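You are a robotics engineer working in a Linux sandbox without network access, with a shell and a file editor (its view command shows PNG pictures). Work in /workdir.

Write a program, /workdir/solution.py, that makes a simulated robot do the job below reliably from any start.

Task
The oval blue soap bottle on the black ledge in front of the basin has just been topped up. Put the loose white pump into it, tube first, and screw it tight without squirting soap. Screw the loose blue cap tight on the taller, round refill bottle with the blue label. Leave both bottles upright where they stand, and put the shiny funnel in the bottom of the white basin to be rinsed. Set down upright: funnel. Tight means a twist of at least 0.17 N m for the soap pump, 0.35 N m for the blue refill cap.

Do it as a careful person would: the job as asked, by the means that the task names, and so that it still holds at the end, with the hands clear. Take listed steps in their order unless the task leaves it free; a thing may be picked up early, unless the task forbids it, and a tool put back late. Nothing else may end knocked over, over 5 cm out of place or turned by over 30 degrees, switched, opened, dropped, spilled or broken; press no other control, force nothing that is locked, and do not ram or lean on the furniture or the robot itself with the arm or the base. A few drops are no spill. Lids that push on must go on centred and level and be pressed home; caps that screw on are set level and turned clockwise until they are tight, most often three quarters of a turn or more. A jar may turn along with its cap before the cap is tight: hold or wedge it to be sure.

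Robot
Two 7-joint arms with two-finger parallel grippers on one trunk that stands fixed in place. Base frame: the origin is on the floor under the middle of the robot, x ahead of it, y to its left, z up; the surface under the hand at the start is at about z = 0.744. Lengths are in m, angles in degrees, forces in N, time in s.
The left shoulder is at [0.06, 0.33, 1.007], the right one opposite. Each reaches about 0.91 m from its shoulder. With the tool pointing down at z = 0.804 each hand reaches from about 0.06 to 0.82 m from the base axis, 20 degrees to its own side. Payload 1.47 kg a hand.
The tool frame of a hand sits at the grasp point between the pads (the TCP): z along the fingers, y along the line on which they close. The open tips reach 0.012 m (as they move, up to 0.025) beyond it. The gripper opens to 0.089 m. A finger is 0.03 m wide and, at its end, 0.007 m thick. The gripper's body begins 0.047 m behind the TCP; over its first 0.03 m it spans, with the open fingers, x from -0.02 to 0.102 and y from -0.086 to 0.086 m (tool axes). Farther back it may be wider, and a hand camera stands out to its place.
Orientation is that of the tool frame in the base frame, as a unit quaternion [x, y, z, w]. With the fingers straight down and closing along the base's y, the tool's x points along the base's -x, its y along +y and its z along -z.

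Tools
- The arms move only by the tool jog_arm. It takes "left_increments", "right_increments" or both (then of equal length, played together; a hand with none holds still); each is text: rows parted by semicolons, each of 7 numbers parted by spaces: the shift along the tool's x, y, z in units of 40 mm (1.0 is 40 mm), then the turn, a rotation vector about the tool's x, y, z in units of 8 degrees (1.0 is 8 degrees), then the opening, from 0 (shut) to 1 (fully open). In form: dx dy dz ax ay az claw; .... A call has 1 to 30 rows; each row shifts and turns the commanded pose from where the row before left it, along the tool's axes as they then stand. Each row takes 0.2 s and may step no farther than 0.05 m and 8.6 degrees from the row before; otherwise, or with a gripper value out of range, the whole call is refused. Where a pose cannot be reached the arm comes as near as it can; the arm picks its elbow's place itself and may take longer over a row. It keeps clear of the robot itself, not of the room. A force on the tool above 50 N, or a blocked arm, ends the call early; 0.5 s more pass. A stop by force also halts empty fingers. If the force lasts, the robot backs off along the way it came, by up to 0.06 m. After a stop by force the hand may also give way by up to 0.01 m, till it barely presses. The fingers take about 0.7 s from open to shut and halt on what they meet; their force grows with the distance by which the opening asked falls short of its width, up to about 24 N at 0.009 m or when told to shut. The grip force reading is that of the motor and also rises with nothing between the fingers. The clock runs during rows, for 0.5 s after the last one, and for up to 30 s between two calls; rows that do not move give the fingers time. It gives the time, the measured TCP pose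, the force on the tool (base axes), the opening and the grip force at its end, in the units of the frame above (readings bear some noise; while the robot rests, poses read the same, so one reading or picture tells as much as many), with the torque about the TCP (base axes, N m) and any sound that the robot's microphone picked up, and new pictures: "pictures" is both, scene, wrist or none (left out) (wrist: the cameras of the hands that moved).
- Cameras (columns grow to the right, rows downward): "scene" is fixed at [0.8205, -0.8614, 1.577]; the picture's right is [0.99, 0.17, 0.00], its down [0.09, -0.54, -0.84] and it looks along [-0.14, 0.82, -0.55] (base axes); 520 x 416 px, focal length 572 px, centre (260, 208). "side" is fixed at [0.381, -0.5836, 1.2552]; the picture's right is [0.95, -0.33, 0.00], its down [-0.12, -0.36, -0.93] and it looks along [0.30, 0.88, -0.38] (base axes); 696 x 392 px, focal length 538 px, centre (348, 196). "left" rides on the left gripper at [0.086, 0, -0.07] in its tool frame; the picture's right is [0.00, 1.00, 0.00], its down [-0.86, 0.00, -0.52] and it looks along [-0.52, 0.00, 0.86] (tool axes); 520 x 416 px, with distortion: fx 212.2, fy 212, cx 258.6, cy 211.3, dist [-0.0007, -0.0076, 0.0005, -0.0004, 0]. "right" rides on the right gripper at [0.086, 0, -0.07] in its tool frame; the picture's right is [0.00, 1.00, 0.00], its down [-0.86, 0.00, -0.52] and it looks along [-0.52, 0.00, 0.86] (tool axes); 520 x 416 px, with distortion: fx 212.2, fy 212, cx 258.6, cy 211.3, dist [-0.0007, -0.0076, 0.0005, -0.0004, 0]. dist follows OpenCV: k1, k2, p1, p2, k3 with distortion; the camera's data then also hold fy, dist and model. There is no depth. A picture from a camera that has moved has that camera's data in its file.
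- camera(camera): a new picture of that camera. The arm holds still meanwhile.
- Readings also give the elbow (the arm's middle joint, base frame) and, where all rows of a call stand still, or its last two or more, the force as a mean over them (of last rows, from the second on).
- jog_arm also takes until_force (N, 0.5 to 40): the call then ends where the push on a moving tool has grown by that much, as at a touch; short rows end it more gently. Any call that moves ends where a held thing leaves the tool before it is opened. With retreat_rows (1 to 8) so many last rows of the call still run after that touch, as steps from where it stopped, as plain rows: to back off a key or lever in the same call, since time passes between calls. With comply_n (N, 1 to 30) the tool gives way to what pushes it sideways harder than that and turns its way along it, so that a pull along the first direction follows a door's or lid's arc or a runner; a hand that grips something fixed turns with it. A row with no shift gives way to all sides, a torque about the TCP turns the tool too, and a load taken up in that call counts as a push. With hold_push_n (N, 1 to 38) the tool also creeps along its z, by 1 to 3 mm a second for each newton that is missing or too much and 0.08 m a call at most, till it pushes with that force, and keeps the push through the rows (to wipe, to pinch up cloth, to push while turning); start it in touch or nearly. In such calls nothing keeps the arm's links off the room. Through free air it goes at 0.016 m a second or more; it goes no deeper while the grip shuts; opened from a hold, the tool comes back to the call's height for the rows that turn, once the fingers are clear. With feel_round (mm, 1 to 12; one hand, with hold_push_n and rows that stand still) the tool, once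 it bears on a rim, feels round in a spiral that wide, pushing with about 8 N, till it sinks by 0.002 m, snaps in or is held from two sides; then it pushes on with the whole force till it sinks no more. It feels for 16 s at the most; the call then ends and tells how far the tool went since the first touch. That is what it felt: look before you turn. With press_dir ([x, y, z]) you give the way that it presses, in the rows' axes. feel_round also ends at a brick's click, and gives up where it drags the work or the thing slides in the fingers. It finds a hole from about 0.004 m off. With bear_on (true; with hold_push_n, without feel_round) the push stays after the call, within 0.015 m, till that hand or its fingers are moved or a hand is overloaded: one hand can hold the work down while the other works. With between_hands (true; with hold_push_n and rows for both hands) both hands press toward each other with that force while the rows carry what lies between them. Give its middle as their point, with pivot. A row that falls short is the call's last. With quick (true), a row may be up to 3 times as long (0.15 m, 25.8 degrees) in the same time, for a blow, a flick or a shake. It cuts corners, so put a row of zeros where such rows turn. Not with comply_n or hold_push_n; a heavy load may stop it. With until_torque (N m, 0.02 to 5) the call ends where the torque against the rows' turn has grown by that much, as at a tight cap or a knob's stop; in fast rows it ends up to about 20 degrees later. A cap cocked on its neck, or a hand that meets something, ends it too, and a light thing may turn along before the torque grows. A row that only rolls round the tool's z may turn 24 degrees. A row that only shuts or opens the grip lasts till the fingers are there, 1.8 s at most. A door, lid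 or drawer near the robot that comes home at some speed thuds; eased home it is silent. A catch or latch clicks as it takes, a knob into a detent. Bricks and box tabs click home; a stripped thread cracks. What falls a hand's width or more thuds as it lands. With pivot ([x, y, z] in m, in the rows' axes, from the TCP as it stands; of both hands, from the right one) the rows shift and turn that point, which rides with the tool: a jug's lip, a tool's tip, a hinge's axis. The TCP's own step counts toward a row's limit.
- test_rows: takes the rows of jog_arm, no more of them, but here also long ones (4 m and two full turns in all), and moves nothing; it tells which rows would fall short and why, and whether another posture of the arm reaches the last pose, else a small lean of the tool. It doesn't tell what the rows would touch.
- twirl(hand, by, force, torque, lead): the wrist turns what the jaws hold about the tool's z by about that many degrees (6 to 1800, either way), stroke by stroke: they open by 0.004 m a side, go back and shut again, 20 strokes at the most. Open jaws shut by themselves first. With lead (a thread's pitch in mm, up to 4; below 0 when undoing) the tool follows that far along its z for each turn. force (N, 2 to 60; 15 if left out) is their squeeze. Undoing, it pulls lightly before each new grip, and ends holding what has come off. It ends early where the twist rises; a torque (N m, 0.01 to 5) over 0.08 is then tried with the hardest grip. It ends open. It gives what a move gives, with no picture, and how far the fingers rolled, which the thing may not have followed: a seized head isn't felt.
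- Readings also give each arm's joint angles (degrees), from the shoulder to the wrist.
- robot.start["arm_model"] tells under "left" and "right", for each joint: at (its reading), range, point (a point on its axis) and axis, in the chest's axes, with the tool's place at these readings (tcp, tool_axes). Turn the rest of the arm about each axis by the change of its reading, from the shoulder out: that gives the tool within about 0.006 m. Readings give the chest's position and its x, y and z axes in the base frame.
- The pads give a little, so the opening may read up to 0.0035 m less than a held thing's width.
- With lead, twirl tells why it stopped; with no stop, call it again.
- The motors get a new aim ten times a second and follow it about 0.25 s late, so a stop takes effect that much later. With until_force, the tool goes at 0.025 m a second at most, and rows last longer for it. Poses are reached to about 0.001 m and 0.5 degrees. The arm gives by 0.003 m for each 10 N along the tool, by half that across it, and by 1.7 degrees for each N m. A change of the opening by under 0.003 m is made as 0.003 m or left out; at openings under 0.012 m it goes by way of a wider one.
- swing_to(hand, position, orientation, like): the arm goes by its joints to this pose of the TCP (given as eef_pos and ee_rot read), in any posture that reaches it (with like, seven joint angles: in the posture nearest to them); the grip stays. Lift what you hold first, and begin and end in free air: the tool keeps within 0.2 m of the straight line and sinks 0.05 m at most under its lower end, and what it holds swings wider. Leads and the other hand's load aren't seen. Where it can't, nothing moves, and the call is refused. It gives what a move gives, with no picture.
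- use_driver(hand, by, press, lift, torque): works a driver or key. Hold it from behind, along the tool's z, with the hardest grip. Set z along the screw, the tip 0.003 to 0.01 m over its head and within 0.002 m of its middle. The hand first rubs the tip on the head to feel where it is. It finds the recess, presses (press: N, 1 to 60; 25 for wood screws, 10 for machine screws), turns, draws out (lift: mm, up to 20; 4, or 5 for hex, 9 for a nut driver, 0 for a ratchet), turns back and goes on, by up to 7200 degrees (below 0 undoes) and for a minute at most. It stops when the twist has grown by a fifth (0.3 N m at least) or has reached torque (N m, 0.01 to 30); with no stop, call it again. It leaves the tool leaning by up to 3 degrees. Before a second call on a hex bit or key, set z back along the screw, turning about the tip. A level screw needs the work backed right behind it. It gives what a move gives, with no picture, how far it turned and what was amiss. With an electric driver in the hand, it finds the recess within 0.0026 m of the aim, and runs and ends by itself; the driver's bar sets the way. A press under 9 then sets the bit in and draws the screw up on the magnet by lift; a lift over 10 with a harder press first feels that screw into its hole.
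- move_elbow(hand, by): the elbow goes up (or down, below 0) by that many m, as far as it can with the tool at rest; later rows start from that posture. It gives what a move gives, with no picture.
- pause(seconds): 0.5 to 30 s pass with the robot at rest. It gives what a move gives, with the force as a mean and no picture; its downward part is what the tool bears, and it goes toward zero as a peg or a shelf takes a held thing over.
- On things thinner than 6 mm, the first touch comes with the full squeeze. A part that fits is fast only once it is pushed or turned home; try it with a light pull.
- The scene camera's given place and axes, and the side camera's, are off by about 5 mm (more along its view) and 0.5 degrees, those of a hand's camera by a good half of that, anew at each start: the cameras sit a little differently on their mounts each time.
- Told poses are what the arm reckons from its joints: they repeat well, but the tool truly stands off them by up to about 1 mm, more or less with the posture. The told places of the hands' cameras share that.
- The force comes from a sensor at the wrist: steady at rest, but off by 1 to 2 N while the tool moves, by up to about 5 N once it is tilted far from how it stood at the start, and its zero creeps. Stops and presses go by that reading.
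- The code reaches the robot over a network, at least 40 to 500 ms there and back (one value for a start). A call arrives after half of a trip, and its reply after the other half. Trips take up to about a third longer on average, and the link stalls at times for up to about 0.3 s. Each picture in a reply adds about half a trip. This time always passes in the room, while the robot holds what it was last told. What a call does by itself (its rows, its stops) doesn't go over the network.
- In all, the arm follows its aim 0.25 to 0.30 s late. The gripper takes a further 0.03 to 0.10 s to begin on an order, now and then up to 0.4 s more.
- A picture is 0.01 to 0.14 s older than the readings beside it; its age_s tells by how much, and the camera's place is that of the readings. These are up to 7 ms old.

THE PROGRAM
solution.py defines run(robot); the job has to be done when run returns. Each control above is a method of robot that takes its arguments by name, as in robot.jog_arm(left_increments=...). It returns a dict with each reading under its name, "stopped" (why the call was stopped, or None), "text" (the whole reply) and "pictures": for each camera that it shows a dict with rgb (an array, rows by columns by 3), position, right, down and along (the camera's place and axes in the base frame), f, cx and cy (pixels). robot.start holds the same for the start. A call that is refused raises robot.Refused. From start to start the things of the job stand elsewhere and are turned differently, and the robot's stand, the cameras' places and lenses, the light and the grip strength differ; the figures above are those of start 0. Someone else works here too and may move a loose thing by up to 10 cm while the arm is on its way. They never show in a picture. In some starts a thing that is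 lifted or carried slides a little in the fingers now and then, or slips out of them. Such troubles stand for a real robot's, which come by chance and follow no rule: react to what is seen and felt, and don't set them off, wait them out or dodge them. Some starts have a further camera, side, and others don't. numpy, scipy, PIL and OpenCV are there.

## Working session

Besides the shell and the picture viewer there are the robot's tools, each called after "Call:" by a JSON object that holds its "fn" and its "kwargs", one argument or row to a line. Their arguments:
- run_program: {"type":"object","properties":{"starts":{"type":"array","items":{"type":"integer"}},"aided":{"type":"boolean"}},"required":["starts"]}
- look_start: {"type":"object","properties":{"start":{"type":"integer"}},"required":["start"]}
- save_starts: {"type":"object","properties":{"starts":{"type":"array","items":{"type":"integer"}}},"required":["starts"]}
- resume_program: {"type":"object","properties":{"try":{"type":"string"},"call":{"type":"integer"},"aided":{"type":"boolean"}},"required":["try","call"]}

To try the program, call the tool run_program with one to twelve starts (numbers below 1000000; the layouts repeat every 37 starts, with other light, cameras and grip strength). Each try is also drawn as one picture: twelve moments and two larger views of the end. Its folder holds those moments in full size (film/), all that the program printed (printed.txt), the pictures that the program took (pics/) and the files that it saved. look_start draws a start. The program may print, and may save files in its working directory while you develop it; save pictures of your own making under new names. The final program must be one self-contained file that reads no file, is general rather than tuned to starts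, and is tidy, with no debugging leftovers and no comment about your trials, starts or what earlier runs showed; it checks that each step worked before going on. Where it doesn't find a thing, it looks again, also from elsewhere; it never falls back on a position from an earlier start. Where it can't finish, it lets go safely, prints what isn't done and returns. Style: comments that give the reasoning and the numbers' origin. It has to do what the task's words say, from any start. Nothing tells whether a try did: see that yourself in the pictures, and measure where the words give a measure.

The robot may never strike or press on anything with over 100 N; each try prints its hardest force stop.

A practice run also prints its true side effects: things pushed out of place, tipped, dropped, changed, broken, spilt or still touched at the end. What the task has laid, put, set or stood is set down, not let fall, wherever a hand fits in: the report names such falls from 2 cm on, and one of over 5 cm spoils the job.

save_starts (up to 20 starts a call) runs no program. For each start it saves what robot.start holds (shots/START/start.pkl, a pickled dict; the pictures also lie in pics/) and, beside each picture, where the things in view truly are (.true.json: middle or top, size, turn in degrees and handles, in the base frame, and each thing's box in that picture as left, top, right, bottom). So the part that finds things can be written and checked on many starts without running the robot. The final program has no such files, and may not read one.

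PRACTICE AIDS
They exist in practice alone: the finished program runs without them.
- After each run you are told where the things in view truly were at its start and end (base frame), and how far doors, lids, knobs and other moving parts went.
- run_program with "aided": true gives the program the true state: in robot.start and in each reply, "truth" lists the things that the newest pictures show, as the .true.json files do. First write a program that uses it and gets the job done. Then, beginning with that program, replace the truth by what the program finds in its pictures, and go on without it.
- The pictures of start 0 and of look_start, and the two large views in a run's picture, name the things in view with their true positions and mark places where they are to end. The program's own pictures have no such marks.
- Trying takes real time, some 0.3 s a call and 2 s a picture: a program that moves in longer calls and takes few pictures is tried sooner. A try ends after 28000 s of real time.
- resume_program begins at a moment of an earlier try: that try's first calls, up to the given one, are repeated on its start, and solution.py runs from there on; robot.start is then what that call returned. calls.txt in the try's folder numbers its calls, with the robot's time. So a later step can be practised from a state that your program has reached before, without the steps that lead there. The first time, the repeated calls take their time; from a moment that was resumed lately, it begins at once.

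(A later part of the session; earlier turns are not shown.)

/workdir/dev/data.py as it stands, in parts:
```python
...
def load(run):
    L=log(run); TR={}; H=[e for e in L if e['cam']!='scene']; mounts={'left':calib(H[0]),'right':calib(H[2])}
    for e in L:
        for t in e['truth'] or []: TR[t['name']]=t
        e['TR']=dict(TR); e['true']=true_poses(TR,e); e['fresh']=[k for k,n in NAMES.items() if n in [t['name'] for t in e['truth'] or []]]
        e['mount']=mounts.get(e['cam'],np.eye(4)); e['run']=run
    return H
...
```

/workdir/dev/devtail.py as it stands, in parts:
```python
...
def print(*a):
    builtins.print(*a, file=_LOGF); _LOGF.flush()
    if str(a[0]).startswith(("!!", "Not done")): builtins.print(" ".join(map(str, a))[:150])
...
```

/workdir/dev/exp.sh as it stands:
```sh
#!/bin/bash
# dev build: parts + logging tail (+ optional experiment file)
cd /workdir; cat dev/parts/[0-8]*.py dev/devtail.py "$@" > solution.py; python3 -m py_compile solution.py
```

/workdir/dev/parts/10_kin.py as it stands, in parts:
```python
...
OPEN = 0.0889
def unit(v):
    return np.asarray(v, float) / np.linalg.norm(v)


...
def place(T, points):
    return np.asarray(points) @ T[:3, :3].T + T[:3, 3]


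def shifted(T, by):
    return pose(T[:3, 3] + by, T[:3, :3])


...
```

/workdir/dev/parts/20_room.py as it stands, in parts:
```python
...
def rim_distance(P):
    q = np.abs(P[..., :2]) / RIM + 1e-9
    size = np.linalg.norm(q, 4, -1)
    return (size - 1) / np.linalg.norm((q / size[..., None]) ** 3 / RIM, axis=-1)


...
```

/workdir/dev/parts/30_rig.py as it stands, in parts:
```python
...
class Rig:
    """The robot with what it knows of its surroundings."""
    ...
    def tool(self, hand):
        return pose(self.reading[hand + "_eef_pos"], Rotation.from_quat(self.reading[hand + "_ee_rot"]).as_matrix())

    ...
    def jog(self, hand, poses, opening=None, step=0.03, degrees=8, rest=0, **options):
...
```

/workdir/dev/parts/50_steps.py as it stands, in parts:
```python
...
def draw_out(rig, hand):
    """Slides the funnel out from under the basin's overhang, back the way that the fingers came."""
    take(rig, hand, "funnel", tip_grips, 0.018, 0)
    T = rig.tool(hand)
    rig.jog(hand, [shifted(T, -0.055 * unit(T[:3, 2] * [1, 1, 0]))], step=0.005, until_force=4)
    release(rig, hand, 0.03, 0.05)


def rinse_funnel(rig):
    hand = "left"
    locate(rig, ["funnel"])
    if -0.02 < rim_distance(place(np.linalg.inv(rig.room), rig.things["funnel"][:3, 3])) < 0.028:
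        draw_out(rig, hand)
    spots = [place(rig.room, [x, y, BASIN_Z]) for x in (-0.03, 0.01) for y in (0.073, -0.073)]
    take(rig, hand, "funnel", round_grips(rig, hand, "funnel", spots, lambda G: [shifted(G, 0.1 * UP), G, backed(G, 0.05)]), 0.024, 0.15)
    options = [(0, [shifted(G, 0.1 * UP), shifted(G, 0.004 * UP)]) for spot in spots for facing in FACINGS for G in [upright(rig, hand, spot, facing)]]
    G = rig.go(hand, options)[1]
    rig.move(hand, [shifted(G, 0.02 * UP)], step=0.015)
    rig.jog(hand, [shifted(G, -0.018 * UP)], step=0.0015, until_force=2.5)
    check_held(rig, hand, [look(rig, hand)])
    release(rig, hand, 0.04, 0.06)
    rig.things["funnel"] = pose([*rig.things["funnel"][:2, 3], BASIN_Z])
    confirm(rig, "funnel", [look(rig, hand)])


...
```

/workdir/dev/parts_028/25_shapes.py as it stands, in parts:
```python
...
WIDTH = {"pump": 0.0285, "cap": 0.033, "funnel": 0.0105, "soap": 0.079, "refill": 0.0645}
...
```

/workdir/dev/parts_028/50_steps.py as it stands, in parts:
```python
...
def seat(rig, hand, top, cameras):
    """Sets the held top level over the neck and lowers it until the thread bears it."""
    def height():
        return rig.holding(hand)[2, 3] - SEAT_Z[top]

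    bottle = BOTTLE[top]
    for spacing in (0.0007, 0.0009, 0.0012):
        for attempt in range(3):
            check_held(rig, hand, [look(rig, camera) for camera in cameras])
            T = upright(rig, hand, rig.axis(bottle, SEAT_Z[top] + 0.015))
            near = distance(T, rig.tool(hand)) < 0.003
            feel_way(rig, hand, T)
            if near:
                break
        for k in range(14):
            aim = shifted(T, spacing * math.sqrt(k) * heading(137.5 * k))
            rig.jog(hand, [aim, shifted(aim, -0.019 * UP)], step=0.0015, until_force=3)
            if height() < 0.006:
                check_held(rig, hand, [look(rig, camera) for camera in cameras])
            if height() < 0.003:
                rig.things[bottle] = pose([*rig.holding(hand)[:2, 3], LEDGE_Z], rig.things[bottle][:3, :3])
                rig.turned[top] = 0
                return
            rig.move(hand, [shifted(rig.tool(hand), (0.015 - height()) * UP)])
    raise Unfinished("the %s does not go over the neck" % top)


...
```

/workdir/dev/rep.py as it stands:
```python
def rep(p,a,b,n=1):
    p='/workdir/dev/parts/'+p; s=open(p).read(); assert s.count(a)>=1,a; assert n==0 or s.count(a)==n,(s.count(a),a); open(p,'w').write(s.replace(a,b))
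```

Call:
{"fn": "run_program", "kwargs": {
  "starts": [75,113,114,115,116,117,118,119,120,121,122,123],
  "aided": true
}}

```text
start 75: the program ran to its end; ended at 453 s after 216 calls; force stops 0; side effects: none; picture: runs/042_start75/film.png
truly, at the start (base frame, m): blue soap bottle middle [0.566, 0.207, 0.805], turned -96.0 degrees; soap refill bottle middle [0.569, 0.032, 0.83], turned -165.0 degrees; funnel middle [0.593, 0.433, 0.783], turned 72.0 degrees; basin top [0.816, 0.22, 0.78], turned -90.0 degrees; soap pump head middle [0.554, 0.089, 0.755], slid to -0.0 (shut 0.0, open 0.011); soap pump middle [0.588, 0.165, 0.758], turned -19.0 degrees; spare pump head middle [0.571, -0.401, 0.895], slid to -0.0 (shut 0.0, open 0.011)
truly, at the end (base frame, m): blue soap bottle middle [0.571, 0.207, 0.805], turned -97.0 degrees; soap refill bottle middle [0.566, 0.034, 0.83], turned -165.0 degrees; funnel middle [0.798, 0.148, 0.82], turned 13.0 degrees; basin top [0.816, 0.22, 0.78], turned -90.0 degrees; spare pump head middle [0.571, -0.401, 0.895], slid to -0.0 (shut 0.0, open 0.011); soap pump head middle [0.57, 0.215, 0.895], slid to -0.0 (shut 0.0, open 0.011); spare pump middle [0.58, -0.4, 0.813], turned -82.0 degrees; soap pump middle [0.571, 0.207, 0.813], turned -174.0 degrees
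truly, parts that move: soap pump head slides from 0 (shut) to 11 (open) mm: -0 at the start, -0 to -0 on the way, -0 at the end; spare pump head slides from 0 (shut) to 11 (open) mm: -0 at the start, -0 to -0 on the way, -0 at the end; tap knob turns from 0 (shut) to 90 (open) degrees: 0 at the start, 0 to 0 on the way, 0 at the end

start 113: the program ran to its end; ended at 455 s after 225 calls; force stops 0; side effects: none; picture: runs/042_start113/film.png
truly, at the start (base frame, m): blue soap bottle middle [0.616, 0.207, 0.805], turned -96.0 degrees; soap refill bottle middle [0.635, 0.039, 0.83], turned 126.0 degrees; funnel middle [0.601, 0.409, 0.783], turned -22.0 degrees; basin top [0.866, 0.22, 0.78], turned -90.0 degrees
truly, at the end (base frame, m): blue soap bottle middle [0.618, 0.208, 0.805], turned -96.0 degrees; soap refill bottle middle [0.634, 0.04, 0.83], turned 127.0 degrees; funnel middle [0.831, 0.291, 0.821], turned -172.0 degrees; basin top [0.866, 0.22, 0.78], turned -90.0 degrees; spare pump head middle [0.622, -0.401, 0.895], slid to -0.0 (shut 0.0, open 0.011); soap pump head middle [0.615, 0.216, 0.895], slid to -0.0 (shut 0.0, open 0.011); spare pump middle [0.63, -0.4, 0.813], turned -82.0 degrees
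truly, parts that move: spare pump head slides from 0 (shut) to 11 (open) mm: -0 at the start, -0 to -0 on the way, -0 at the end; tap knob turns from 0 (shut) to 90 (open) degrees: 0 at the start, 0 to 0 on the way, 0 at the end; soap pump head slides from 0 (shut) to 11 (open) mm: -0 at the start, -0 to -0 on the way, -0 at the end

start 114: the program ran to its end; ended at 379 s after 217 calls; force stops 0; side effects: none; picture: runs/042_start114/film.png
truly, at the start (base frame, m): blue soap bottle middle [0.566, 0.257, 0.805], turned -96.0 degrees; soap refill bottle middle [0.59, 0.013, 0.83], turned 55.0 degrees; funnel middle [0.612, 0.474, 0.783], turned -117.0 degrees; basin top [0.816, 0.27, 0.78], turned -90.0 degrees; blue refill cap middle [0.55, 0.34, 0.753], turned -90.0 degrees; spare pump head middle [0.572, -0.351, 0.895], slid to -0.0 (shut 0.0, open 0.011); soap pump middle [0.588, 0.215, 0.758], turned -19.0 degrees
truly, at the end (base frame, m): blue soap bottle middle [0.567, 0.258, 0.805], turned -96.0 degrees; soap refill bottle middle [0.59, 0.013, 0.83], turned 55.0 degrees; funnel middle [0.791, 0.334, 0.82], turned -104.0 degrees; basin top [0.816, 0.27, 0.78], turned -90.0 degrees; spare pump head middle [0.572, -0.351, 0.895], slid to -0.0 (shut 0.0, open 0.011); soap pump head middle [0.562, 0.265, 0.895], slid to -0.0 (shut 0.0, open 0.011); spare pump middle [0.58, -0.35, 0.813], turned -82.0 degrees; soap pump middle [0.567, 0.258, 0.813], turned -147.0 degrees
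truly, parts that move: spare pump head slides from 0 (shut) to 11 (open) mm: -0 at the start, -0 to -0 on the way, -0 at the end; tap knob turns from 0 (shut) to 90 (open) degrees: 0 at the start, 0 to 0 on the way, 0 at the end; soap pump head slides from 0 (shut) to 11 (open) mm: -0 at the start, -0 to -0 on the way, -0 at the end

start 115: the program ran to its end; ended at 406 s after 212 calls; force stops 0; side effects: none; picture: runs/042_start115/film.png
truly, at the start (base frame, m): blue soap bottle middle [0.516, 0.207, 0.805], turned -96.0 degrees; soap refill bottle middle [0.524, -0.01, 0.83], turned 169.0 degrees; funnel middle [0.519, 0.434, 0.783], turned 41.0 degrees; basin top [0.766, 0.22, 0.78], turned -90.0 degrees; soap pump head middle [0.504, 0.089, 0.755], slid to -0.0 (shut 0.0, open 0.011); blue refill cap middle [0.5, 0.29, 0.753], turned -90.0 degrees; soap pump middle [0.538, 0.165, 0.758], turned -19.0 degrees; spare pump head middle [0.521, -0.401, 0.895], slid to -0.0 (shut 0.0, open 0.011)
truly, at the end (base frame, m): blue soap bottle middle [0.517, 0.208, 0.805], turned -96.0 degrees; soap refill bottle middle [0.524, -0.01, 0.83], turned 169.0 degrees; funnel middle [0.745, 0.144, 0.82], turned -19.0 degrees; basin top [0.766, 0.22, 0.78], turned -90.0 degrees; spare pump head middle [0.521, -0.401, 0.895], slid to -0.0 (shut 0.0, open 0.011); soap pump head middle [0.514, 0.216, 0.895], slid to -0.0 (shut 0.0, open 0.011); spare pump middle [0.53, -0.4, 0.813], turned -82.0 degrees; soap pump middle [0.517, 0.208, 0.813], turned -163.0 degrees; blue refill cap middle [0.524, -0.01, 0.91], turned -140.0 degrees; clear spare bottle middle [0.53, -0.4, 0.805], turned -82.0 degrees
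truly, parts that move: soap pump head slides from 0 (shut) to 11 (open) mm: -0 at the start, -0 to -0 on the way, -0 at the end; spare pump head slides from 0 (shut) to 11 (open) mm: -0 at the start, -0 to -0 on the way, -0 at the end; tap knob turns from 0 (shut) to 90 (open) degrees: 0 at the start, 0 to 0 on the way, 0 at the end

start 116: the program ran to its end; ended at 384 s after 205 calls; force stops 0; side effects: none; picture: runs/042_start116/film.png
truly, at the start (base frame, m): blue soap bottle middle [0.616, 0.207, 0.805], turned -96.0 degrees; soap refill bottle middle [0.622, -0.024, 0.83], turned -129.0 degrees; funnel middle [0.678, 0.414, 0.783], turned 106.0 degrees; basin top [0.866, 0.22, 0.78], turned -90.0 degrees; soap pump head middle [0.604, 0.089, 0.755], slid to -0.0 (shut 0.0, open 0.011); soap pump middle [0.638, 0.165, 0.758], turned -19.0 degrees; blue refill cap middle [0.6, 0.29, 0.753], turned -90.0 degrees
truly, at the end (base frame, m): blue soap bottle middle [0.619, 0.205, 0.805], turned -96.0 degrees; soap refill bottle middle [0.623, -0.025, 0.83], turned -130.0 degrees; funnel middle [0.839, 0.298, 0.821], turned 76.0 degrees; basin top [0.866, 0.22, 0.78], turned -90.0 degrees; soap pump head middle [0.616, 0.214, 0.895], slid to -0.0 (shut 0.0, open 0.011)
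truly, parts that move: soap pump head slides from 0 (shut) to 11 (open) mm: -0 at the start, -0 to -0 on the way, -0 at the end; spare pump head slides from 0 (shut) to 11 (open) mm: -0 at the start, -0 to -0 on the way, -0 at the end; tap knob turns from 0 (shut) to 90 (open) degrees: 0 at the start, 0 to 0 on the way, 0 at the end

start 117: the program ran to its end; ended at 555 s after 241 calls; force stops 0; side effects: none; picture: runs/042_start117/film.png
truly, at the start (base frame, m): blue soap bottle middle [0.666, 0.157, 0.805], turned -96.0 degrees; soap refill bottle middle [0.681, -0.016, 0.83], turned -98.0 degrees; funnel middle [0.666, 0.4, 0.783], turned -157.0 degrees; basin top [0.916, 0.17, 0.78], turned -90.0 degrees
truly, at the end (base frame, m): blue soap bottle middle [0.669, 0.158, 0.805], turned -96.0 degrees; soap refill bottle middle [0.681, -0.018, 0.83], turned -105.0 degrees; funnel middle [0.896, 0.105, 0.82], turned 99.0 degrees; basin top [0.916, 0.17, 0.78], turned -90.0 degrees
truly, parts that move: spare pump head slides from 0 (shut) to 11 (open) mm: -0 at the start, -0 to -0 on the way, -0 at the end; tap knob turns from 0 (shut) to 90 (open) degrees: 0 at the start, 0 to 0 on the way, 0 at the end; soap pump head slides from 0 (shut) to 11 (open) mm: -0 at the start, -0 to -0 on the way, -0 at the end

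start 118: the program ran to its end; ended at 388 s after 208 calls; force stops 0; side effects: none; picture: runs/042_start118/film.png
truly, at the start (base frame, m): blue soap bottle middle [0.516, 0.207, 0.805], turned -96.0 degrees; soap refill bottle middle [0.507, -0.034, 0.83], turned -54.0 degrees; funnel middle [0.507, 0.43, 0.783], turned 43.0 degrees; basin top [0.766, 0.22, 0.78], turned -90.0 degrees; blue refill cap middle [0.5, 0.29, 0.753], turned -90.0 degrees; soap pump head middle [0.504, 0.089, 0.755], slid to -0.0 (shut 0.0, open 0.011); soap pump middle [0.538, 0.165, 0.758], turned -19.0 degrees; spare pump head middle [0.521, -0.401, 0.895], slid to -0.0 (shut 0.0, open 0.011)
truly, at the end (base frame, m): blue soap bottle middle [0.518, 0.206, 0.805], turned -97.0 degrees; soap refill bottle middle [0.507, -0.032, 0.83], turned -54.0 degrees; funnel middle [0.742, 0.145, 0.82], turned -17.0 degrees; basin top [0.766, 0.22, 0.78], turned -90.0 degrees; spare pump head middle [0.521, -0.401, 0.895], slid to -0.0 (shut 0.0, open 0.011); soap pump head middle [0.513, 0.214, 0.895], slid to -0.0 (shut 0.0, open 0.011); spare pump middle [0.53, -0.4, 0.813], turned -82.0 degrees; blue refill cap middle [0.507, -0.032, 0.91], turned -130.0 degrees; soap pump middle [0.518, 0.206, 0.813], turned -153.0 degrees; clear spare bottle middle [0.53, -0.4, 0.805], turned -82.0 degrees
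truly, parts that move: soap pump head slides from 0 (shut) to 11 (open) mm: -0 at the start, -0 to -0 on the way, -0 at the end; spare pump head slides from 0 (shut) to 11 (open) mm: -0 at the start, -0 to -0 on the way, -0 at the end; tap knob turns from 0 (shut) to 90 (open) degrees: 0 at the start, 0 to 0 on the way, 0 at the end

start 119: the program ran to its end; ended at 523 s after 284 calls; force stops 0; side effects: none; picture: runs/042_start119/film.png
truly, at the start (base frame, m): blue soap bottle middle [0.516, 0.207, 0.805], turned -96.0 degrees; soap refill bottle middle [0.536, 0.019, 0.83], turned -118.0 degrees; funnel middle [0.55, 0.382, 0.783], turned 91.0 degrees; basin top [0.766, 0.22, 0.78], turned -90.0 degrees; soap pump head middle [0.504, 0.089, 0.755], slid to -0.0 (shut 0.0, open 0.011); soap pump middle [0.538, 0.165, 0.758], turned -19.0 degrees; blue refill cap middle [0.5, 0.29, 0.753], turned -90.0 degrees; spare pump head middle [0.521, -0.401, 0.895], slid to -0.0 (shut 0.0, open 0.011)
truly, at the end (base frame, m): blue soap bottle middle [0.518, 0.208, 0.805], turned -96.0 degrees; soap refill bottle middle [0.536, 0.019, 0.83], turned -119.0 degrees; funnel middle [0.746, 0.295, 0.82], turned 17.0 degrees; basin top [0.766, 0.22, 0.78], turned -90.0 degrees; spare pump head middle [0.521, -0.401, 0.895], slid to -0.0 (shut 0.0, open 0.011); soap pump head middle [0.517, 0.216, 0.895], slid to -0.0 (shut 0.0, open 0.011); spare pump middle [0.53, -0.4, 0.813], turned -82.0 degrees; soap pump middle [0.518, 0.208, 0.813], turned -172.0 degrees; clear spare bottle middle [0.53, -0.4, 0.805], turned -82.0 degrees; blue refill cap middle [0.536, 0.019, 0.91], turned -125.0 degrees
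truly, parts that move: soap pump head slides from 0 (shut) to 11 (open) mm: -0 at the start, -0 to -0 on the way, -0 at the end; spare pump head slides from 0 (shut) to 11 (open) mm: -0 at the start, -0 to -0 on the way, -0 at the end; tap knob turns from 0 (shut) to 90 (open) degrees: 0 at the start, 0 to 0 on the way, 0 at the end
!! #192 rinse_funnel the funnel is not where it was
!! #241 rinse_funnel the left arm finds no free way

start 120: the program ran to its end; ended at 402 s after 208 calls; force stops 0; side effects: none; picture: runs/042_start120/film.png
truly, at the start (base frame, m): blue soap bottle middle [0.516, 0.207, 0.805], turned -96.0 degrees; soap refill bottle middle [0.539, 0.0, 0.83], turned 14.0 degrees; funnel middle [0.498, 0.404, 0.783], turned 177.0 degrees; basin top [0.766, 0.22, 0.78], turned -90.0 degrees; soap pump head middle [0.504, 0.09, 0.755], slid to -0.0 (shut 0.0, open 0.011); soap pump middle [0.538, 0.165, 0.758], turned -19.0 degrees; blue refill cap middle [0.5, 0.29, 0.753], turned -90.0 degrees; spare pump head middle [0.522, -0.401, 0.895], slid to -0.0 (shut 0.0, open 0.011)
truly, at the end (base frame, m): blue soap bottle middle [0.518, 0.206, 0.805], turned -97.0 degrees; soap refill bottle middle [0.539, 0.0, 0.83], turned 15.0 degrees; funnel middle [0.752, 0.296, 0.82], turned 28.0 degrees; basin top [0.766, 0.22, 0.78], turned -90.0 degrees; spare pump head middle [0.522, -0.401, 0.895], slid to -0.0 (shut 0.0, open 0.011); soap pump head middle [0.515, 0.214, 0.895], slid to -0.0 (shut 0.0, open 0.011); spare pump middle [0.53, -0.4, 0.813], turned -82.0 degrees; soap pump middle [0.518, 0.206, 0.813], turned -158.0 degrees; clear spare bottle middle [0.53, -0.4, 0.805], turned -82.0 degrees; blue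 refill cap middle [0.539, 0.0, 0.91], turned -112.0 degrees
truly, parts that move: soap pump head slides from 0 (shut) to 11 (open) mm: -0 at the start, -0 to -0 on the way, -0 at the end; spare pump head slides from 0 (shut) to 11 (open) mm: -0 at the start, -0 to -0 on the way, -0 at the end; tap knob turns from 0 (shut) to 90 (open) degrees: 0 at the start, 0 to 0 on the way, 0 at the end

start 121: the program ran to its end; ended at 456 s after 248 calls; force stops 0; side effects: none; picture: runs/042_start121/film.png
truly, at the start (base frame, m): blue soap bottle middle [0.516, 0.207, 0.805], turned -96.0 degrees; soap refill bottle middle [0.532, -0.031, 0.83], turned -68.0 degrees; funnel middle [0.535, 0.429, 0.783], turned 111.0 degrees; basin top [0.766, 0.22, 0.78], turned -90.0 degrees; soap pump head middle [0.504, 0.089, 0.755], slid to -0.0 (shut 0.0, open 0.011); blue refill cap middle [0.5, 0.29, 0.753], turned -90.0 degrees; soap pump middle [0.538, 0.165, 0.758], turned -19.0 degrees; spare pump head middle [0.521, -0.401, 0.895], slid to -0.0 (shut 0.0, open 0.011)
truly, at the end (base frame, m): blue soap bottle middle [0.517, 0.206, 0.805], turned -97.0 degrees; soap refill bottle middle [0.532, -0.031, 0.83], turned -69.0 degrees; funnel middle [0.747, 0.294, 0.82], turned 16.0 degrees; basin top [0.766, 0.22, 0.78], turned -90.0 degrees; spare pump head middle [0.521, -0.401, 0.895], slid to -0.0 (shut 0.0, open 0.011); soap pump head middle [0.513, 0.213, 0.895], slid to -0.0 (shut 0.0, open 0.011); spare pump middle [0.53, -0.4, 0.813], turned -82.0 degrees; blue refill cap middle [0.532, -0.031, 0.91], turned -172.0 degrees; soap pump middle [0.517, 0.206, 0.813], turned -147.0 degrees; clear spare bottle middle [0.53, -0.4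, 0.805], turned -82.0 degrees
truly, parts that move: soap pump head slides from 0 (shut) to 11 (open) mm: -0 at the start, -0 to -0 on the way, -0 at the end; spare pump head slides from 0 (shut) to 11 (open) mm: -0 at the start, -0 to -0 on the way, -0 at the end; tap knob turns from 0 (shut) to 90 (open) degrees: 0 at the start, 0 to 0 on the way, 0 at the end
!! #197 rinse_funnel the funnel is not where it was

start 122: the program ran to its end; ended at 440 s after 211 calls; force stops 0; side effects: none; picture: runs/042_start122/film.png
truly, at the start (base frame, m): blue soap bottle middle [0.516, 0.207, 0.805], turned -96.0 degrees; soap refill bottle middle [0.51, -0.02, 0.83], turned -180.0 degrees; funnel middle [0.508, 0.425, 0.783], turned -131.0 degrees; basin top [0.766, 0.22, 0.78], turned -90.0 degrees; soap pump head middle [0.504, 0.089, 0.755], slid to -0.0 (shut 0.0, open 0.011); blue refill cap middle [0.5, 0.29, 0.753], turned -90.0 degrees; soap pump middle [0.538, 0.165, 0.758], turned -19.0 degrees; spare pump head middle [0.521, -0.401, 0.895], slid to -0.0 (shut 0.0, open 0.011)
truly, at the end (base frame, m): blue soap bottle middle [0.518, 0.206, 0.805], turned -97.0 degrees; soap refill bottle middle [0.51, -0.02, 0.83], turned 180.0 degrees; funnel middle [0.736, 0.298, 0.821], turned 97.0 degrees; basin top [0.766, 0.22, 0.78], turned -90.0 degrees; spare pump head middle [0.521, -0.401, 0.895], slid to -0.0 (shut 0.0, open 0.011); soap pump head middle [0.517, 0.215, 0.895], slid to -0.0 (shut 0.0, open 0.011); spare pump middle [0.53, -0.4, 0.813], turned -82.0 degrees; blue refill cap middle [0.51, -0.02, 0.91], turned -59.0 degrees; soap pump middle [0.518, 0.206, 0.813], turned -178.0 degrees; clear spare bottle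 middle [0.53, -0.4, 0.805], turned -82.0 degrees
truly, parts that move: soap pump head slides from 0 (shut) to 11 (open) mm: -0 at the start, -0 to -0 on the way, -0 at the end; spare pump head slides from 0 (shut) to 11 (open) mm: -0 at the start, -0 to -0 on the way, -0 at the end; tap knob turns from 0 (shut) to 90 (open) degrees: 0 at the start, 0 to 0 on the way, 0 at the end

start 123: the program ran to its end; ended at 543 s after 255 calls; force stops 0; side effects: none; picture: runs/042_start123/film.png
truly, at the start (base frame, m): blue soap bottle middle [0.666, 0.157, 0.805], turned -96.0 degrees; soap refill bottle middle [0.675, -0.077, 0.83], turned 61.0 degrees; funnel middle [0.681, 0.398, 0.783], turned -36.0 degrees; basin top [0.916, 0.17, 0.78], turned -90.0 degrees; blue refill cap middle [0.65, 0.24, 0.753], turned -90.0 degrees; soap pump head middle [0.654, 0.039, 0.755], slid to -0.0 (shut 0.0, open 0.011)
truly, at the end (base frame, m): blue soap bottle middle [0.666, 0.154, 0.805], turned -98.0 degrees; soap refill bottle middle [0.675, -0.076, 0.83], turned 62.0 degrees; funnel middle [0.887, 0.242, 0.82], turned -136.0 degrees; basin top [0.916, 0.17, 0.78], turned -90.0 degrees; spare pump head middle [0.671, -0.451, 0.895], slid to -0.0 (shut 0.0, open 0.011)
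truly, parts that move: soap pump head slides from 0 (shut) to 11 (open) mm: -0 at the start, -0 to -0 on the way, -0 at the end; spare pump head slides from 0 (shut) to 11 (open) mm: -0 at the start, -0 to -0 on the way, -0 at the end; tap knob turns from 0 (shut) to 90 (open) degrees: 0 at the start, 0 to 0 on the way, 0 at the end
```

```bash
cd /workdir && python3 dev/summ.py runs/042* | grep -v "check_top pump weak" | cut -c1-200; echo; awk '/^#18[5-9] |^#19[0-9] |^#2[0-5][0-9] |^   |^==|^!!/' runs/042_start119/log.txt | awk '/^#186 /{p=1} p' | cut -c1-170 | head -130
```

```text
042_start113 pump:2 280 469 531/0.25 cap:101 200 460/0.51 Fmax 6 cpu 33.
042_start114 pump:2 269 489 533/0.25 cap:101 200 380 455/0.52 Fmax 6 cpu 29.
       confirm soap err [ 3.6 -0.1  0. ] 0.40/219
       check_top pump err [ 2.8 -0.6  1.2] 0.45/302
       check_top pump err [ 3.  -0.6  1.2] 0.45/299
       check_top pump err [ 3.  -0.7  0.7] 0.44/306
       check_top pump err [ 3.3 -0.6  0.6] 0.42/308
       check_held funnel weak 0.29/39
       confirm funnel weak 0.39/93
042_start115 pump:4 280 449 535/0.27 cap:1 200 410 446/0.51 Fmax 7 cpu 40.
042_start116 pump:2 290 534/0.23 cap:101 130 260 390/0.03 449/0.48 Fmax 5 cpu 45.
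       confirm soap err [-3.5  1.9 -0. ] 0.31/94
042_start117 pump:2 219 459 531/0.24 cap:101 80 200 320 438/0.25 471/0.51 Fmax 4 cpu 49.
042_start118 pump:2 280 479 531/0.24 cap:101 189/0.11 419 448/0.53 Fmax 5 cpu 40.
042_start119 pump:1 270 450 537/0.29 cap:101 189 379 447/0.49 Fmax 7 cpu 84.
       confirm pump err [-1.1 -2.9  0.5] 0.67/218
       confirm pump err [-1.6 -2.7  0.5] 0.67/255
       confirm funnel weak 0.13/92
       !! #192 rinse_funnel the funnel is not where it was
       #226 touch in take
       confirm funnel weak 0.37/94
       #239 touch in take
       !! #241 rinse_funnel the left arm finds no free way
042_start120 pump:2 280 460 531/0.24 cap:1 249 438/0.35 447/0.50 Fmax 7 cpu 34.
042_start121 pump:3 290 470 532/0.24 cap:1 110 300 458/0.49 Fmax 6 cpu 50.
       confirm funnel weak 0.08/56
       !! #197 rinse_funnel the funnel is not where it was
042_start122 pump:1 270 440 536/0.27 cap:101 219 409 444/0.48 Fmax 6 cpu 41.
       confirm soap err [-3.5  1.8 -0. ] 0.28/110
       #115 refused swing_to right it found no way there; nothing moved
042_start123 pump:6 269 460 535/0.26 cap:1 79 159 239 319 399 446/0.49 Fmax 7 cpu 52.
       confirm soap err [-4.4  2.  -0. ] 0.28/102
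042_start75 pump:2 259 439 534/0.24 cap:1 240 428/-0.11 459/0.53 Fmax 5 cpu 35.

#186 340.9 jog_arm right  [0.4835, -0.0336, 0.8307] q [-29, 42, 46, 147, 147, 72, 157]  F [0.9, 0.8, 0.0] M [0.01, 0.03, -0.01] w 0.0888 0.1  
== rinse_funnel cpu 40
== take left funnel cpu 46
#187 348.4 jog_arm left  [0.5372, 0.0187, 0.958] q [-100, -33, 119, 92, 28, 73, -54]  F [-0.1, 0.5, -0.1] M [-0.07, -0.01, 0.01] w 0.0244 0.0  
#188 350.1 swing_to left  [0.6501, 0.0944, 1.0576] q [-101, -26, 106, 100, 59, 55, -43] dq 1 F [-1.9, -0.1, -0.2] M [-0.02, -0.3, 0.08] w 0.0244 0.0  
#189 351.5 swing_to left  [0.6324, 0.1995, 1.0195] q [-81, -38, 86, 120, 56, 34, -28] dq 2 F [-2.8, -0.1, 1.4] M [0.0, -0.2, -0.03] w 0.0244 0.2  
#190 352.7 swing_to left  [0.5271, 0.3729, 0.8803] q [-91, -38, 86, 138, 61, 38, -31] dq 3 F [-1.3, 0.2, 0.9] M [-0.03, -0.11, -0.03] w 0.0244 0.0  
#191 353.6 jog_arm left  [0.5287, 0.3713, 0.8808] q [-91, -38, 86, 138, 61, 38, -31]  F [-1.5, 0.4, 1.0] M [-0.06, -0.15, -0.05] w 0.0244 0.1  
#192 snap left 
   confirm funnel 0.13/92    
!! #192 rinse_funnel the funnel is not where it was
#193 snap scene 
== let_go cpu 47
== rinse_funnel cpu 47
#194 357.0 jog_arm left  [0.5284, 0.3709, 0.9706] q [-82, -42, 69, 133, 51, 52, -26]  F [-1.3, 0.2, 1.2] M [-0.05, -0.12, -0.03] w 0.0244 0.1  
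#195 358.4 swing_to left  [0.4754, 0.2715, 1.1065] q [-63, -41, 50, 117, 34, 80, -14] dq 1 F [-0.9, 0.2, 0.6] M [-0.04, -0.12, -0.02] w 0.0244 0.2  
#196 359.8 swing_to left  [0.3489, 0.2728, 1.2277] q [-42, -38, 30, 100, 15, 108, 0] dq 0 F [-0.2, 0.3, 0.2] M [-0.04, -0.02, 0.0] w 0.0244 0.1  
#197 363.6 jog_arm right  [0.4837, -0.033, 0.9596] q [-65, 41, 88, 150, 158, 49, 152]  F [0.9, 0.5, -0.1] M [0.03, 0.0, 0.02] w 0.0888 0.2  
#198 365.3 swing_to right  [0.5447, -0.0018, 1.0569] q [-46, 24, 67, 133, 127, 66, 117] dq 0 F [0.5, 0.6, 0.2] M [0.03, 0.01, 0.02] w 0.0888 0.1  
#199 367.0 swing_to right  [0.4708, 0.0467, 1.1759] q [-26, 7, 45, 116, 96, 84, 82] dq 0 F [0.3, 0.5, -0.3] M [0.07, 0.02, 0.06] w 0.0888 0.1  
#200 368.4 swing_to right  [0.4067, -0.0064, 1.125] q [-17, -5, 31, 114, 64, 90, 55] dq 1 F [0.0, 0.2, 0.1] M [-0.02, 0.01, 0.02] w 0.0888 0.1  
#201 369.9 swing_to right  [0.3815, -0.1335, 1.1215] q [-5, -18, 15, 112, 32, 95, 27] dq 0 F [0.2, 0.3, 0.1] M [-0.06, 0.04, 0.03] w 0.0888 0.0  
#202 371.5 swing_to right  [0.3571, -0.3042, 1.1753] q [5, -30, 0, 110, 0, 100, 0] dq 0 F [0.2, 0.5, 0.1] M [-0.09, 0.04, 0.0] w 0.0888 0.1  
#203 373.2 swing_to left  [0.3855, 0.3246, 1.1335] q [-16, -40, 23, 127, -8, 80, 40] dq 1 F [-0.7, 0.2, 1.7] M [-0.12, 0.01, -0.04] w 0.0244 0.1  
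#204 374.8 swing_to left  [0.4064, 0.2815, 1.0195] q [8, -42, 17, 154, -31, 51, 78] dq 1 F [-2.4, 0.2, 2.3] M [-0.2, -0.03, -0.16] w 0.0244 0.1  
#205 375.6 jog_arm left  [0.4066, 0.2816, 1.0199] q [7, -42, 17, 154, -31, 51, 78]  F [-2.5, 0.3, 2.3] M [-0.2, -0.04, -0.17] w 0.0244 0.1  
#206 snap left 
#207 377.4 swing_to left  [0.3858, 0.3239, 1.1328] q [-17, -40, 23, 127, -8, 80, 39] dq 1 F [-1.2, 0.5, 1.4] M [-0.15, -0.06, -0.07] w 0.0244 0.2  
#208 379.0 swing_to left  [0.3493, 0.2731, 1.2273] q [-42, -38, 30, 100, 15, 108, 0] dq 0 F [-0.2, 0.6, 0.3] M [-0.09, -0.02, 0.0] w 0.0244 0.1  
#209 380.9 swing_to right  [0.4663, -0.1692, 1.1002] q [44, -15, -11, 114, -24, 76, 44] dq 2 F [0.6, 0.5, 0.1] M [-0.08, 0.08, -0.04] w 0.0888 0.0  
#210 382.5 swing_to right  [0.4054, 0.0922, 1.0196] q [73, 0, -11, 118, -46, 52, 89] dq 8 F [0.5, 0.6, 0.4] M [-0.07, 0.1, -0.07] w 0.0888 0.1  
#211 383.4 jog_arm right  [0.4071, 0.0905, 1.0203] q [73, 0, -11, 118, -46, 51, 88]  F [0.7, 0.6, 0.1] M [-0.08, 0.09, -0.07] w 0.0888 0.1  
#212 snap right 
   find funnel 0.67/124 0.67/124 0.67/124 0.67/125 0.34/174 0.34/174 0.34/174 0.34/174 [0.5813 0.3185 0.744 ] az -0 tilt 0.0  ERR [ 0.  1. -0.] tilt 0 
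== take left funnel cpu 48
#213 385.0 jog_arm left  [0.3492, 0.2733, 1.2274] q [-42, -38, 30, 100, 15, 108, 0]  F [0.0, 0.1, 0.2] M [-0.02, 0.01, 0.0] w 0.0175 0.0  
#214 396.2 swing_to left  [0.4241, 0.0777, 1.3205] q [-30, -31, 29, 97, 53, 86, -28] dq 4 F [-2.0, 0.3, -1.2] M [-0.15, -0.36, 0.12] w 0.0172 0.1  
#215 397.8 swing_to left  [0.4303, -0.0035, 1.4934] q [-22, -26, 30, 94, 94, 64, -59] dq 3 F [-2.8, 1.0, -1.6] M [-0.29, -0.19, 0.25] w 0.0172 0.1  
#216 399.4 swing_to left  [0.466, 0.0363, 1.5936] q [-17, -21, 32, 92, 136, 46, -89] dq 0 F [-3.8, 1.3, -0.6] M [-0.07, 0.26, 0.23] w 0.0172 0.0  
#217 401.8 swing_to left  [0.617, 0.1481, 1.0479] q [15, -3, -2, 133, 147, 39, -166] dq 5 F [-4.3, 0.2, 0.6] M [-0.01, -0.03, 0.23] w 0.0175 0.0  
#218 402.9 swing_to left  [0.5339, 0.332, 0.8657] q [5, 0, -11, 152, 149, 39, -164] dq 8 F [-4.6, 0.3, 1.4] M [-0.01, -0.11, 0.05] w 0.0172 0.0  
#219 403.8 jog_arm left  [0.5366, 0.33, 0.8671] q [5, 0, -11, 151, 149, 39, -164]  F [-4.1, 0.4, 1.5] M [-0.02, -0.08, 0.03] w 0.0172 0.0  
#220 snap left 
   confirm funnel 0.77/31 [0.5817 0.3172 0.744 ] az -0 tilt 0.0 d [ 0.4 -1.2  0. ] ERR [ 0.4 -0.3 -0. ] tilt 0 
#221 406.6 jog_arm left {'until_force': 5} [0.5534, 0.3244, 0.8222] q [12, 11, -17, 148, 153, 46, -166]  F [-3.7, 0.2, 1.5] M [0.0, -0.05, 0.05] w 0.0172 0.1  
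#222 snap left 
   confirm funnel 0.70/35 [0.5811 0.3174 0.744 ] az -0 tilt 0.0 d [-0.5  0.2  0. ] ERR [-0.1 -0.1 -0. ] tilt 0 
#223 408.4 jog_arm left {'until_force': 5} [0.5613, 0.3231, 0.8055] q [11, 16, -16, 146, 154, 50, -167]  F [-4.3, 0.7, 2.7] M [0.0, -0.12, 0.06] w 0.0175 0.1  
#224 409.5 jog_arm left  [0.5613, 0.323, 0.8056] q [11, 16, -16, 146, 154, 50, -167]  F [-4.7, 0.5, 4.0] M [0.02, -0.18, 0.08] w 0.01 26.6  
#225 410.3 jog_arm left  [0.5613, 0.3229, 0.8056] q [11, 16, -16, 146, 154, 50, -167]  F [-4.9, 0.5, 4.2] M [0.02, -0.17, 0.09] w 0.01 27.7  
#226 411.6 jog_arm left {'until_force': 4} [0.5548, 0.3237, 0.8054] q [11, 15, -16, 147, 154, 50, -167]  F [-4.5, 0.1, 2.7] M [-0.02, -0.1, 0.04] w 0.01 26.3 stopped in r
#227 412.7 jog_arm left  [0.555, 0.3241, 0.8041] q [11, 16, -16, 147, 154, 50, -167]  F [-4.4, 0.2, 1.7] M [0.0, -0.07, 0.06] w 0.0304 0.1  
#228 413.7 jog_arm left  [0.511, 0.3362, 0.8251] q [10, 5, -19, 156, 150, 49, -168]  F [-4.0, 0.1, 1.5] M [0.0, -0.08, 0.06] w 0.0304 0.1  
== take left funnel cpu 63
#229 419.9 jog_arm left  [0.5112, 0.336, 0.8259] q [10, 5, -19, 156, 150, 48, -168]  F [-4.1, 0.2, 1.4] M [0.0, -0.09, 0.04] w 0.0244 0.0  
#230 427.4 swing_to left  [0.4856, 0.2844, 0.819] q [10, 3, -16, 151, 108, 40, -121] dq 1 F [-2.8, 0.3, -0.2] M [-0.07, -0.34, 0.13] w 0.0244 0.0  
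#231 429.2 swing_to left  [0.4763, 0.3011, 0.8201] q [11, 2, -16, 147, 67, 33, -74] dq 4 F [-1.4, 0.2, -0.6] M [-0.08, -0.27, 0.04] w 0.0244 0.1  
#232 430.9 swing_to left  [0.5133, 0.3367, 0.8543] q [12, 0, -15, 142, 25, 25, -27] dq 7 F [-1.1, 0.1, 0.1] M [-0.02, -0.19, 0.0] w 0.0244 0.0  
#233 432.3 swing_to left  [0.5519, 0.318, 0.8805] q [15, 1, -13, 139, -1, 20, 3] dq 9 F [-1.3, 0.2, 0.4] M [-0.03, -0.16, -0.03] w 0.0244 0.0  
#234 433.1 jog_arm left  [0.5502, 0.3186, 0.8805] q [15, 0, -13, 140, -1, 20, 2]  F [-1.2, 0.1, 1.2] M [-0.02, -0.1, -0.02] w 0.0244 0.1  
#235 440.4 swing_to left  [0.5545, 0.2262, 0.9477] q [9, -6, 2, 137, 8, 24, -9] dq 1 F [-1.7, 0.1, 0.6] M [0.0, -0.21, 0.01] w 0.0244 0.0  
#236 442.3 swing_to left  [0.5617, 0.3179, 0.9034] q [3, 0, -1, 136, -1, 24, 2] dq 5 F [-1.3, 0.3, 0.7] M [-0.04, -0.15, -0.02] w 0.0244 0.0  
#237 443.9 jog_arm left  [0.5613, 0.3189, 0.9022] q [3, 0, -1, 136, -1, 24, 2]  F [-1.6, 0.4, 0.7] M [-0.06, -0.19, -0.03] w 0.0244 0.1  
#238 snap left 
   confirm funnel 0.37/94 [0.5802 0.3177 0.7437] az 0 tilt 0.3 d [ 5.8 -0.6  0. ] ERR [-1.   1.2 -0.3] tilt 0 
#239 447.2 jog_arm left {'until_force': 5} [0.5721, 0.3176, 0.8538] q [3, 8, -1, 136, -2, 16, 3]  F [-3.7, 0.5, 0.9] M [-0.07, -0.13, -0.07] w 0.0241 0.1 stopped in row 1
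#240 448.1 jog_arm left  [0.5721, 0.3176, 0.8539] q [3, 8, -1, 136, -2, 16, 3]  F [-3.6, 0.3, 0.4] M [-0.03, -0.1, -0.07] w 0.0244 0.0  
#241 449.1 jog_arm left  [0.5619, 0.3183, 0.9027] q [3, 0, -1, 136, -2, 24, 3]  F [-1.1, 0.5, 0.8] M [-0.07, -0.13, -0.04] w 0.0244 0.1  
!! #241 rinse_funnel the left arm finds no free way
#242 snap scene 
== let_go cpu 75
== rinse_funnel cpu 75
== take left funnel cpu 75
#243 451.0 jog_arm left  [0.5618, 0.3184, 0.9028] q [3, 0, -1, 136, -1, 24, 2]  F [-1.5, 0.3, 0.7] M [-0.05, -0.18, -0.04] w 0.0185 0.0  
#244 453.9 swing_to left  [0.6994, 0.0426, 1.3276] q [21, 8, 4, 95, 1, -5, 43] dq 1 F [-4.5, 0.9, 0.9] M [-0.04, -0.02, 0.07] w 0.0185 0.1  
#245 455.1 swing_to left  [0.7168, 0.1681, 1.4283] q [25, 7, -12, 88, -3, -7, 49] dq 6 F [-5.1, 0.8, 1.7] M [-0.03, 0.29, -0.04] w 0.0185 0.1  
#246 456.6 swing_to left  [0.7212, 0.2788, 1.1603] q [29, 9, -30, 121, -14, -27, 23] dq 7 F [-4.0, 0.8, 2.1] M [-0.06, 0.2, -0.11] w 0.0185 0.0  
#247 458.2 swing_to left  [0.5712, 0.3414, 0.941] q [38, 10, -53, 153, -34, -47, 7] dq 3 F [-3.8, 0.3, 1.5] M [-0.04, -0.08, -0.03] w 0.0185 0.0  
#248 459.2 swing_to left  [0.5145, 0.329, 0.8492] q [32, 18, -47, 160, -35, -50, 20] dq 2 F [-3.7, 0.0, 0.9] M [-0.03, -0.23, 0.02] w 0.0185 0.0  
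#249 460.0 jog_arm left  [0.5159, 0.329, 0.8507] q [33, 18, -47, 160, -35, -49, 20]  F [-3.3, 0.3, 1.3] M [-0.04, -0.17, -0.02] w 0.0185 0.1  
#250 snap left 
   confirm funnel 0.72/82 [0.5811 0.3172 0.7437] az 0 tilt 0.3 d [ 0.9 -0.5  0. ] ERR [-0.1  0.7 -0.3] tilt 0 
#251 462.7 jog_arm left {'until_force': 5} [0.5481, 0.3235, 0.8221] q [29, 29, -41, 152, -33, -53, 24]  F [-3.3, 0.1, 1.1] M [-0.01, -0.19, 0.01] w 0.0185 0.0  
#252 snap left 
   confirm funnel 0.73/84 [0.5814 0.3173 0.7437] az 0 tilt 0.3 d [0.3 0.1 0. ] ERR [ 0.2  0.8 -0.3] tilt 0 
#253 464.3 jog_arm left {'until_force': 5} [0.561, 0.3202, 0.8107] q [28, 32, -39, 149, -32, -54, 26]  F [-3.3, 0.3, 1.4] M [-0.03, -0.18, 0.0] w 0.0185 0.1  
#254 465.3 jog_arm left  [0.561, 0.3202, 0.8107] q [28, 32, -39, 149, -32, -54, 26]  F [-3.4, 0.2, 1.5] M [-0.04, -0.18, 0.0] w 0.0108 26.7  
#255 466.1 jog_arm left  [0.561, 0.3202, 0.8107] q [28, 32, -39, 149, -32, -54, 26]  F [-3.4, 0.3, 1.4] M [-0.05, -0.21, 0.0] w 0.0108 27.1  
#256 469.0 jog_arm left {'until_force': 4} [0.5075, 0.3312, 0.8113] q [28, 30, -41, 159, -31, -60, 20]  F [-3.3, 0.4, 1.4] M [-0.03, -0.17, -0.02] w 0.0108 27.0  
#257 470.0 jog_arm left  [0.5078, 0.331, 0.8099] q [28, 30, -41, 159, -31, -60, 20]  F [-3.1, 0.3, 1.3] M [-0.03, -0.17, -0.02] w 0.03 0.0  
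#258 471.0 jog_arm left  [0.4697, 0.3364, 0.843] q [31, 16, -48, 168, -34, -54, 13]  F [-3.3, 0.4, 1.1] M [-0.04, -0.2, -0.03] w 0.03 0.0  
== take left funnel cpu 81
#259 476.5 jog_arm left  [0.4696, 0.3373, 0.8431] q [31, 16, -48, 168, -34, -54, 13]  F [-3.3, 0.1, 1.0] M [-0.01, -0.21, 0.01] w 0.0241 0.1  
   confirm funnel 0.73/104 [0.5278 0.3273 0.7443] az 0 tilt 0.3 d [ 0.  -0.2  0. ] ERR [ 0.5 -0.2  0.3] tilt 0 
   confirm funnel 0.64/96 [0.5273 0.3276 0.7443] az 0 tilt 0.3 d [-0.5  0.3  0. ] ERR [0.1 0.1 0.3] tilt 0 
   check_held funnel 0.56/101 [0.736  0.2945 0.781 ] az -76 tilt 0.8 d [-0.6  0.5 -1.8] ERR [-0.8  0.4 -1. ] tilt 1 
   confirm funnel 0.50/102 [0.7381 0.2959 0.78  ] az 0 tilt 0.0 d [2.1 1.4 0. ] ERR [-1.7  2.8 -1. ] tilt 4 
```

```bash
cd /workdir && python3 - <<'EOF'
import json,glob
for f in glob.glob('shots/85/pics/*scene.true.json')+glob.glob('start0/pics/*scene*.json'):
    d=json.load(open(f)); print(f,[k for k in d])
    for t in d.get('things',[]):
        if t['name'] in('basin','funnel'): print(t)
    for k in d:
        if k not in ('things',): print(k,str(d[k])[:300])
EOF
```

```text
shots/85/pics/000_scene.true.json ['time_s', 'things']
{'name': 'funnel', 'centre': [0.508, 0.425, 0.783], 'size': [0.084, 0.071, 0.078], 'yaw': -131.0, 'tilt': 0, 'foot_top_z': [0.744, 0.822], 'box': [296, 179, 328, 216]}
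{'name': 'basin', 'top': [0.766, 0.22, 0.78], 'size': [0.24, 0.16], 'yaw': -90.0}
time_s 0.0
start0/pics/000_scene.json ['position', 'right', 'down', 'along', 'f', 'cx', 'cy', 'age_s']
position [0.8205, -0.8614, 1.577]
right [0.9853, 0.171, 0.0]
down [0.094, -0.5416, -0.8354]
along [-0.1429, 0.8231, -0.5497]
f 571.5
cx 260.0
cy 208.0
age_s 0.094
```

View /workdir/runs/042_start119/film.png

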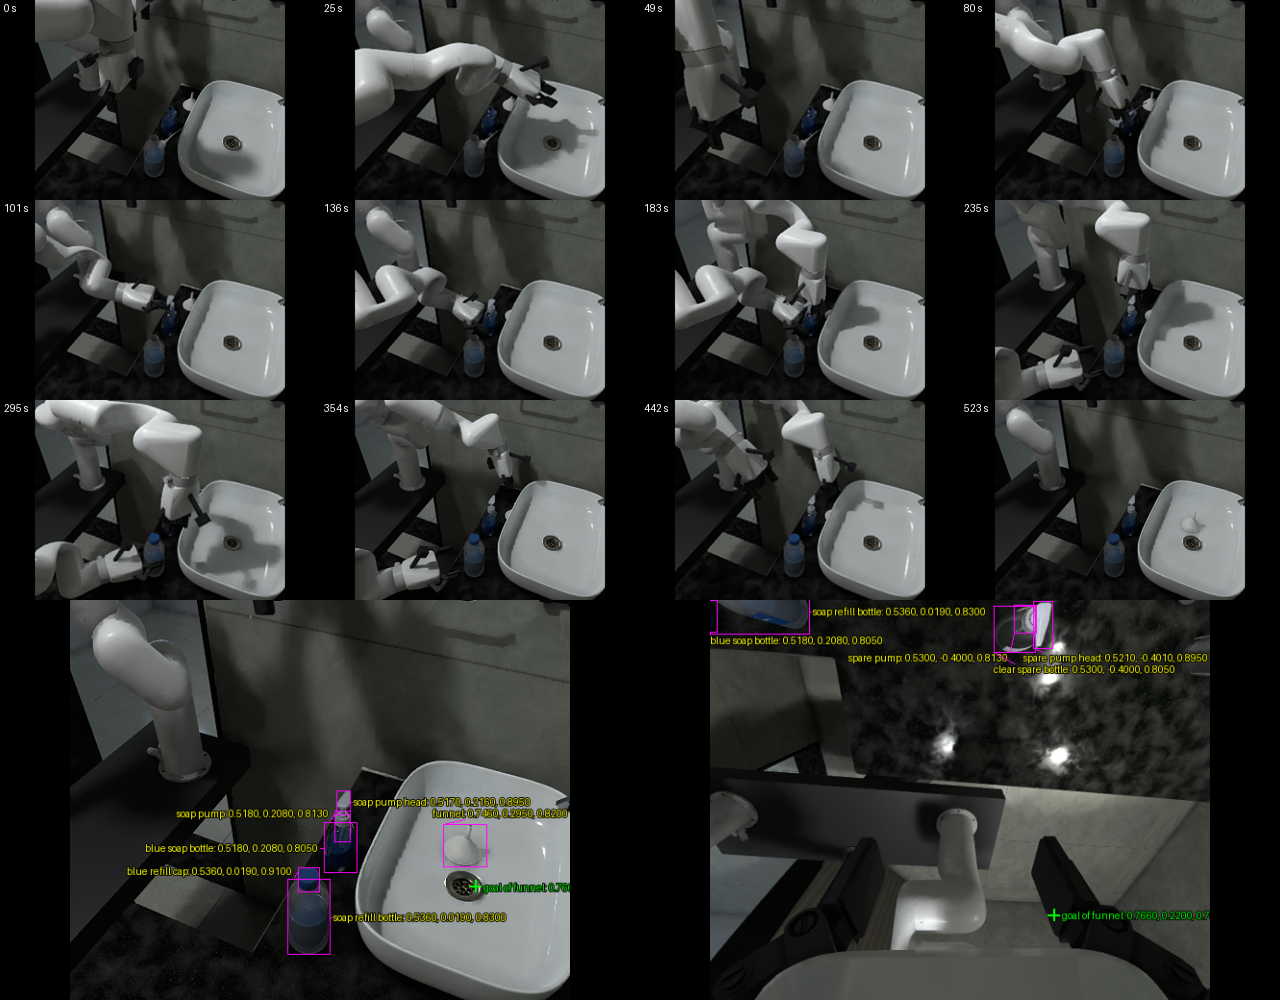

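```bash
cd /workdir && python3 - <<'EOF'
import sys; sys.path.insert(0,'dev')
from rep import rep
rep('50_steps.py','''    rig.jog(hand, [shifted(T, -0.055 * unit(T[:3, 2] * [1, 1, 0]))], step=0.005, until_force=4)''','''    rig.jog(hand, [shifted(T, -0.055 * unit(T[:3, 2] * [1, 1, 0]))], step=0.005, until_force=6)''')
rep('50_steps.py','''    if -0.02 < rim_distance(place(np.linalg.inv(rig.room), rig.things["funnel"][:3, 3])) < 0.028:
        draw_out(rig, hand)
''','''    for attempt in range(3):
        if -0.02 < rim_distance(place(np.linalg.inv(rig.room), rig.things["funnel"][:3, 3])) < 0.028:
            draw_out(rig, hand)
''')
EOF
cat > dev/slip.py <<'EOF'


# ---- dev: the fingers open by themselves once per thing, during the lift
class Slippery:
    def __init__(s, robot):
        s.r = robot; s.done = set(); s.rng = np.random.default_rng(int(abs(robot.start["left_eef_pos"][0]) * 1e4)); s.rig = None
    def __getattr__(s, k): return getattr(s.r, k)
    def jog_arm(s, **a):
        h = "left" if "left_increments" in a else "right"; held = s.rig.held[h]
        if not held or held[0] in s.done or held[0] not in SLIP or "until_force" in a: return s.r.jog_arm(**a)
        s.done.add(held[0]); rows = a[h + "_increments"].split(";")
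        k = int(s.rng.integers(min(4, len(rows)), len(rows) + 1)); w = (WIDTH[held[0]] + 0.01) / OPEN
        rows = rows[:k] + ["0 0 0 0 0 0 %.3f" % w] * 3 + ["0 0 0 0 0 0 0"] * 3
        r = dict(s.r.jog_arm(**{h + "_increments": ";".join(rows)})); r["stopped"] = "slip"
        print("!! SLIP", held[0], "from %.3f" % (r[h + "_eef_pos"][2] - s.rig.tool(h)[2, 3]))
        return r
SLIP = ("pump", "cap", "funnel")
_init = Rig.__init__
def init(self, robot):
    _init(self, Slippery(robot)); self.robot.rig = self
Rig.__init__ = init
EOF
dev/exp.sh dev/slip.py
```

```text
(no output)
```

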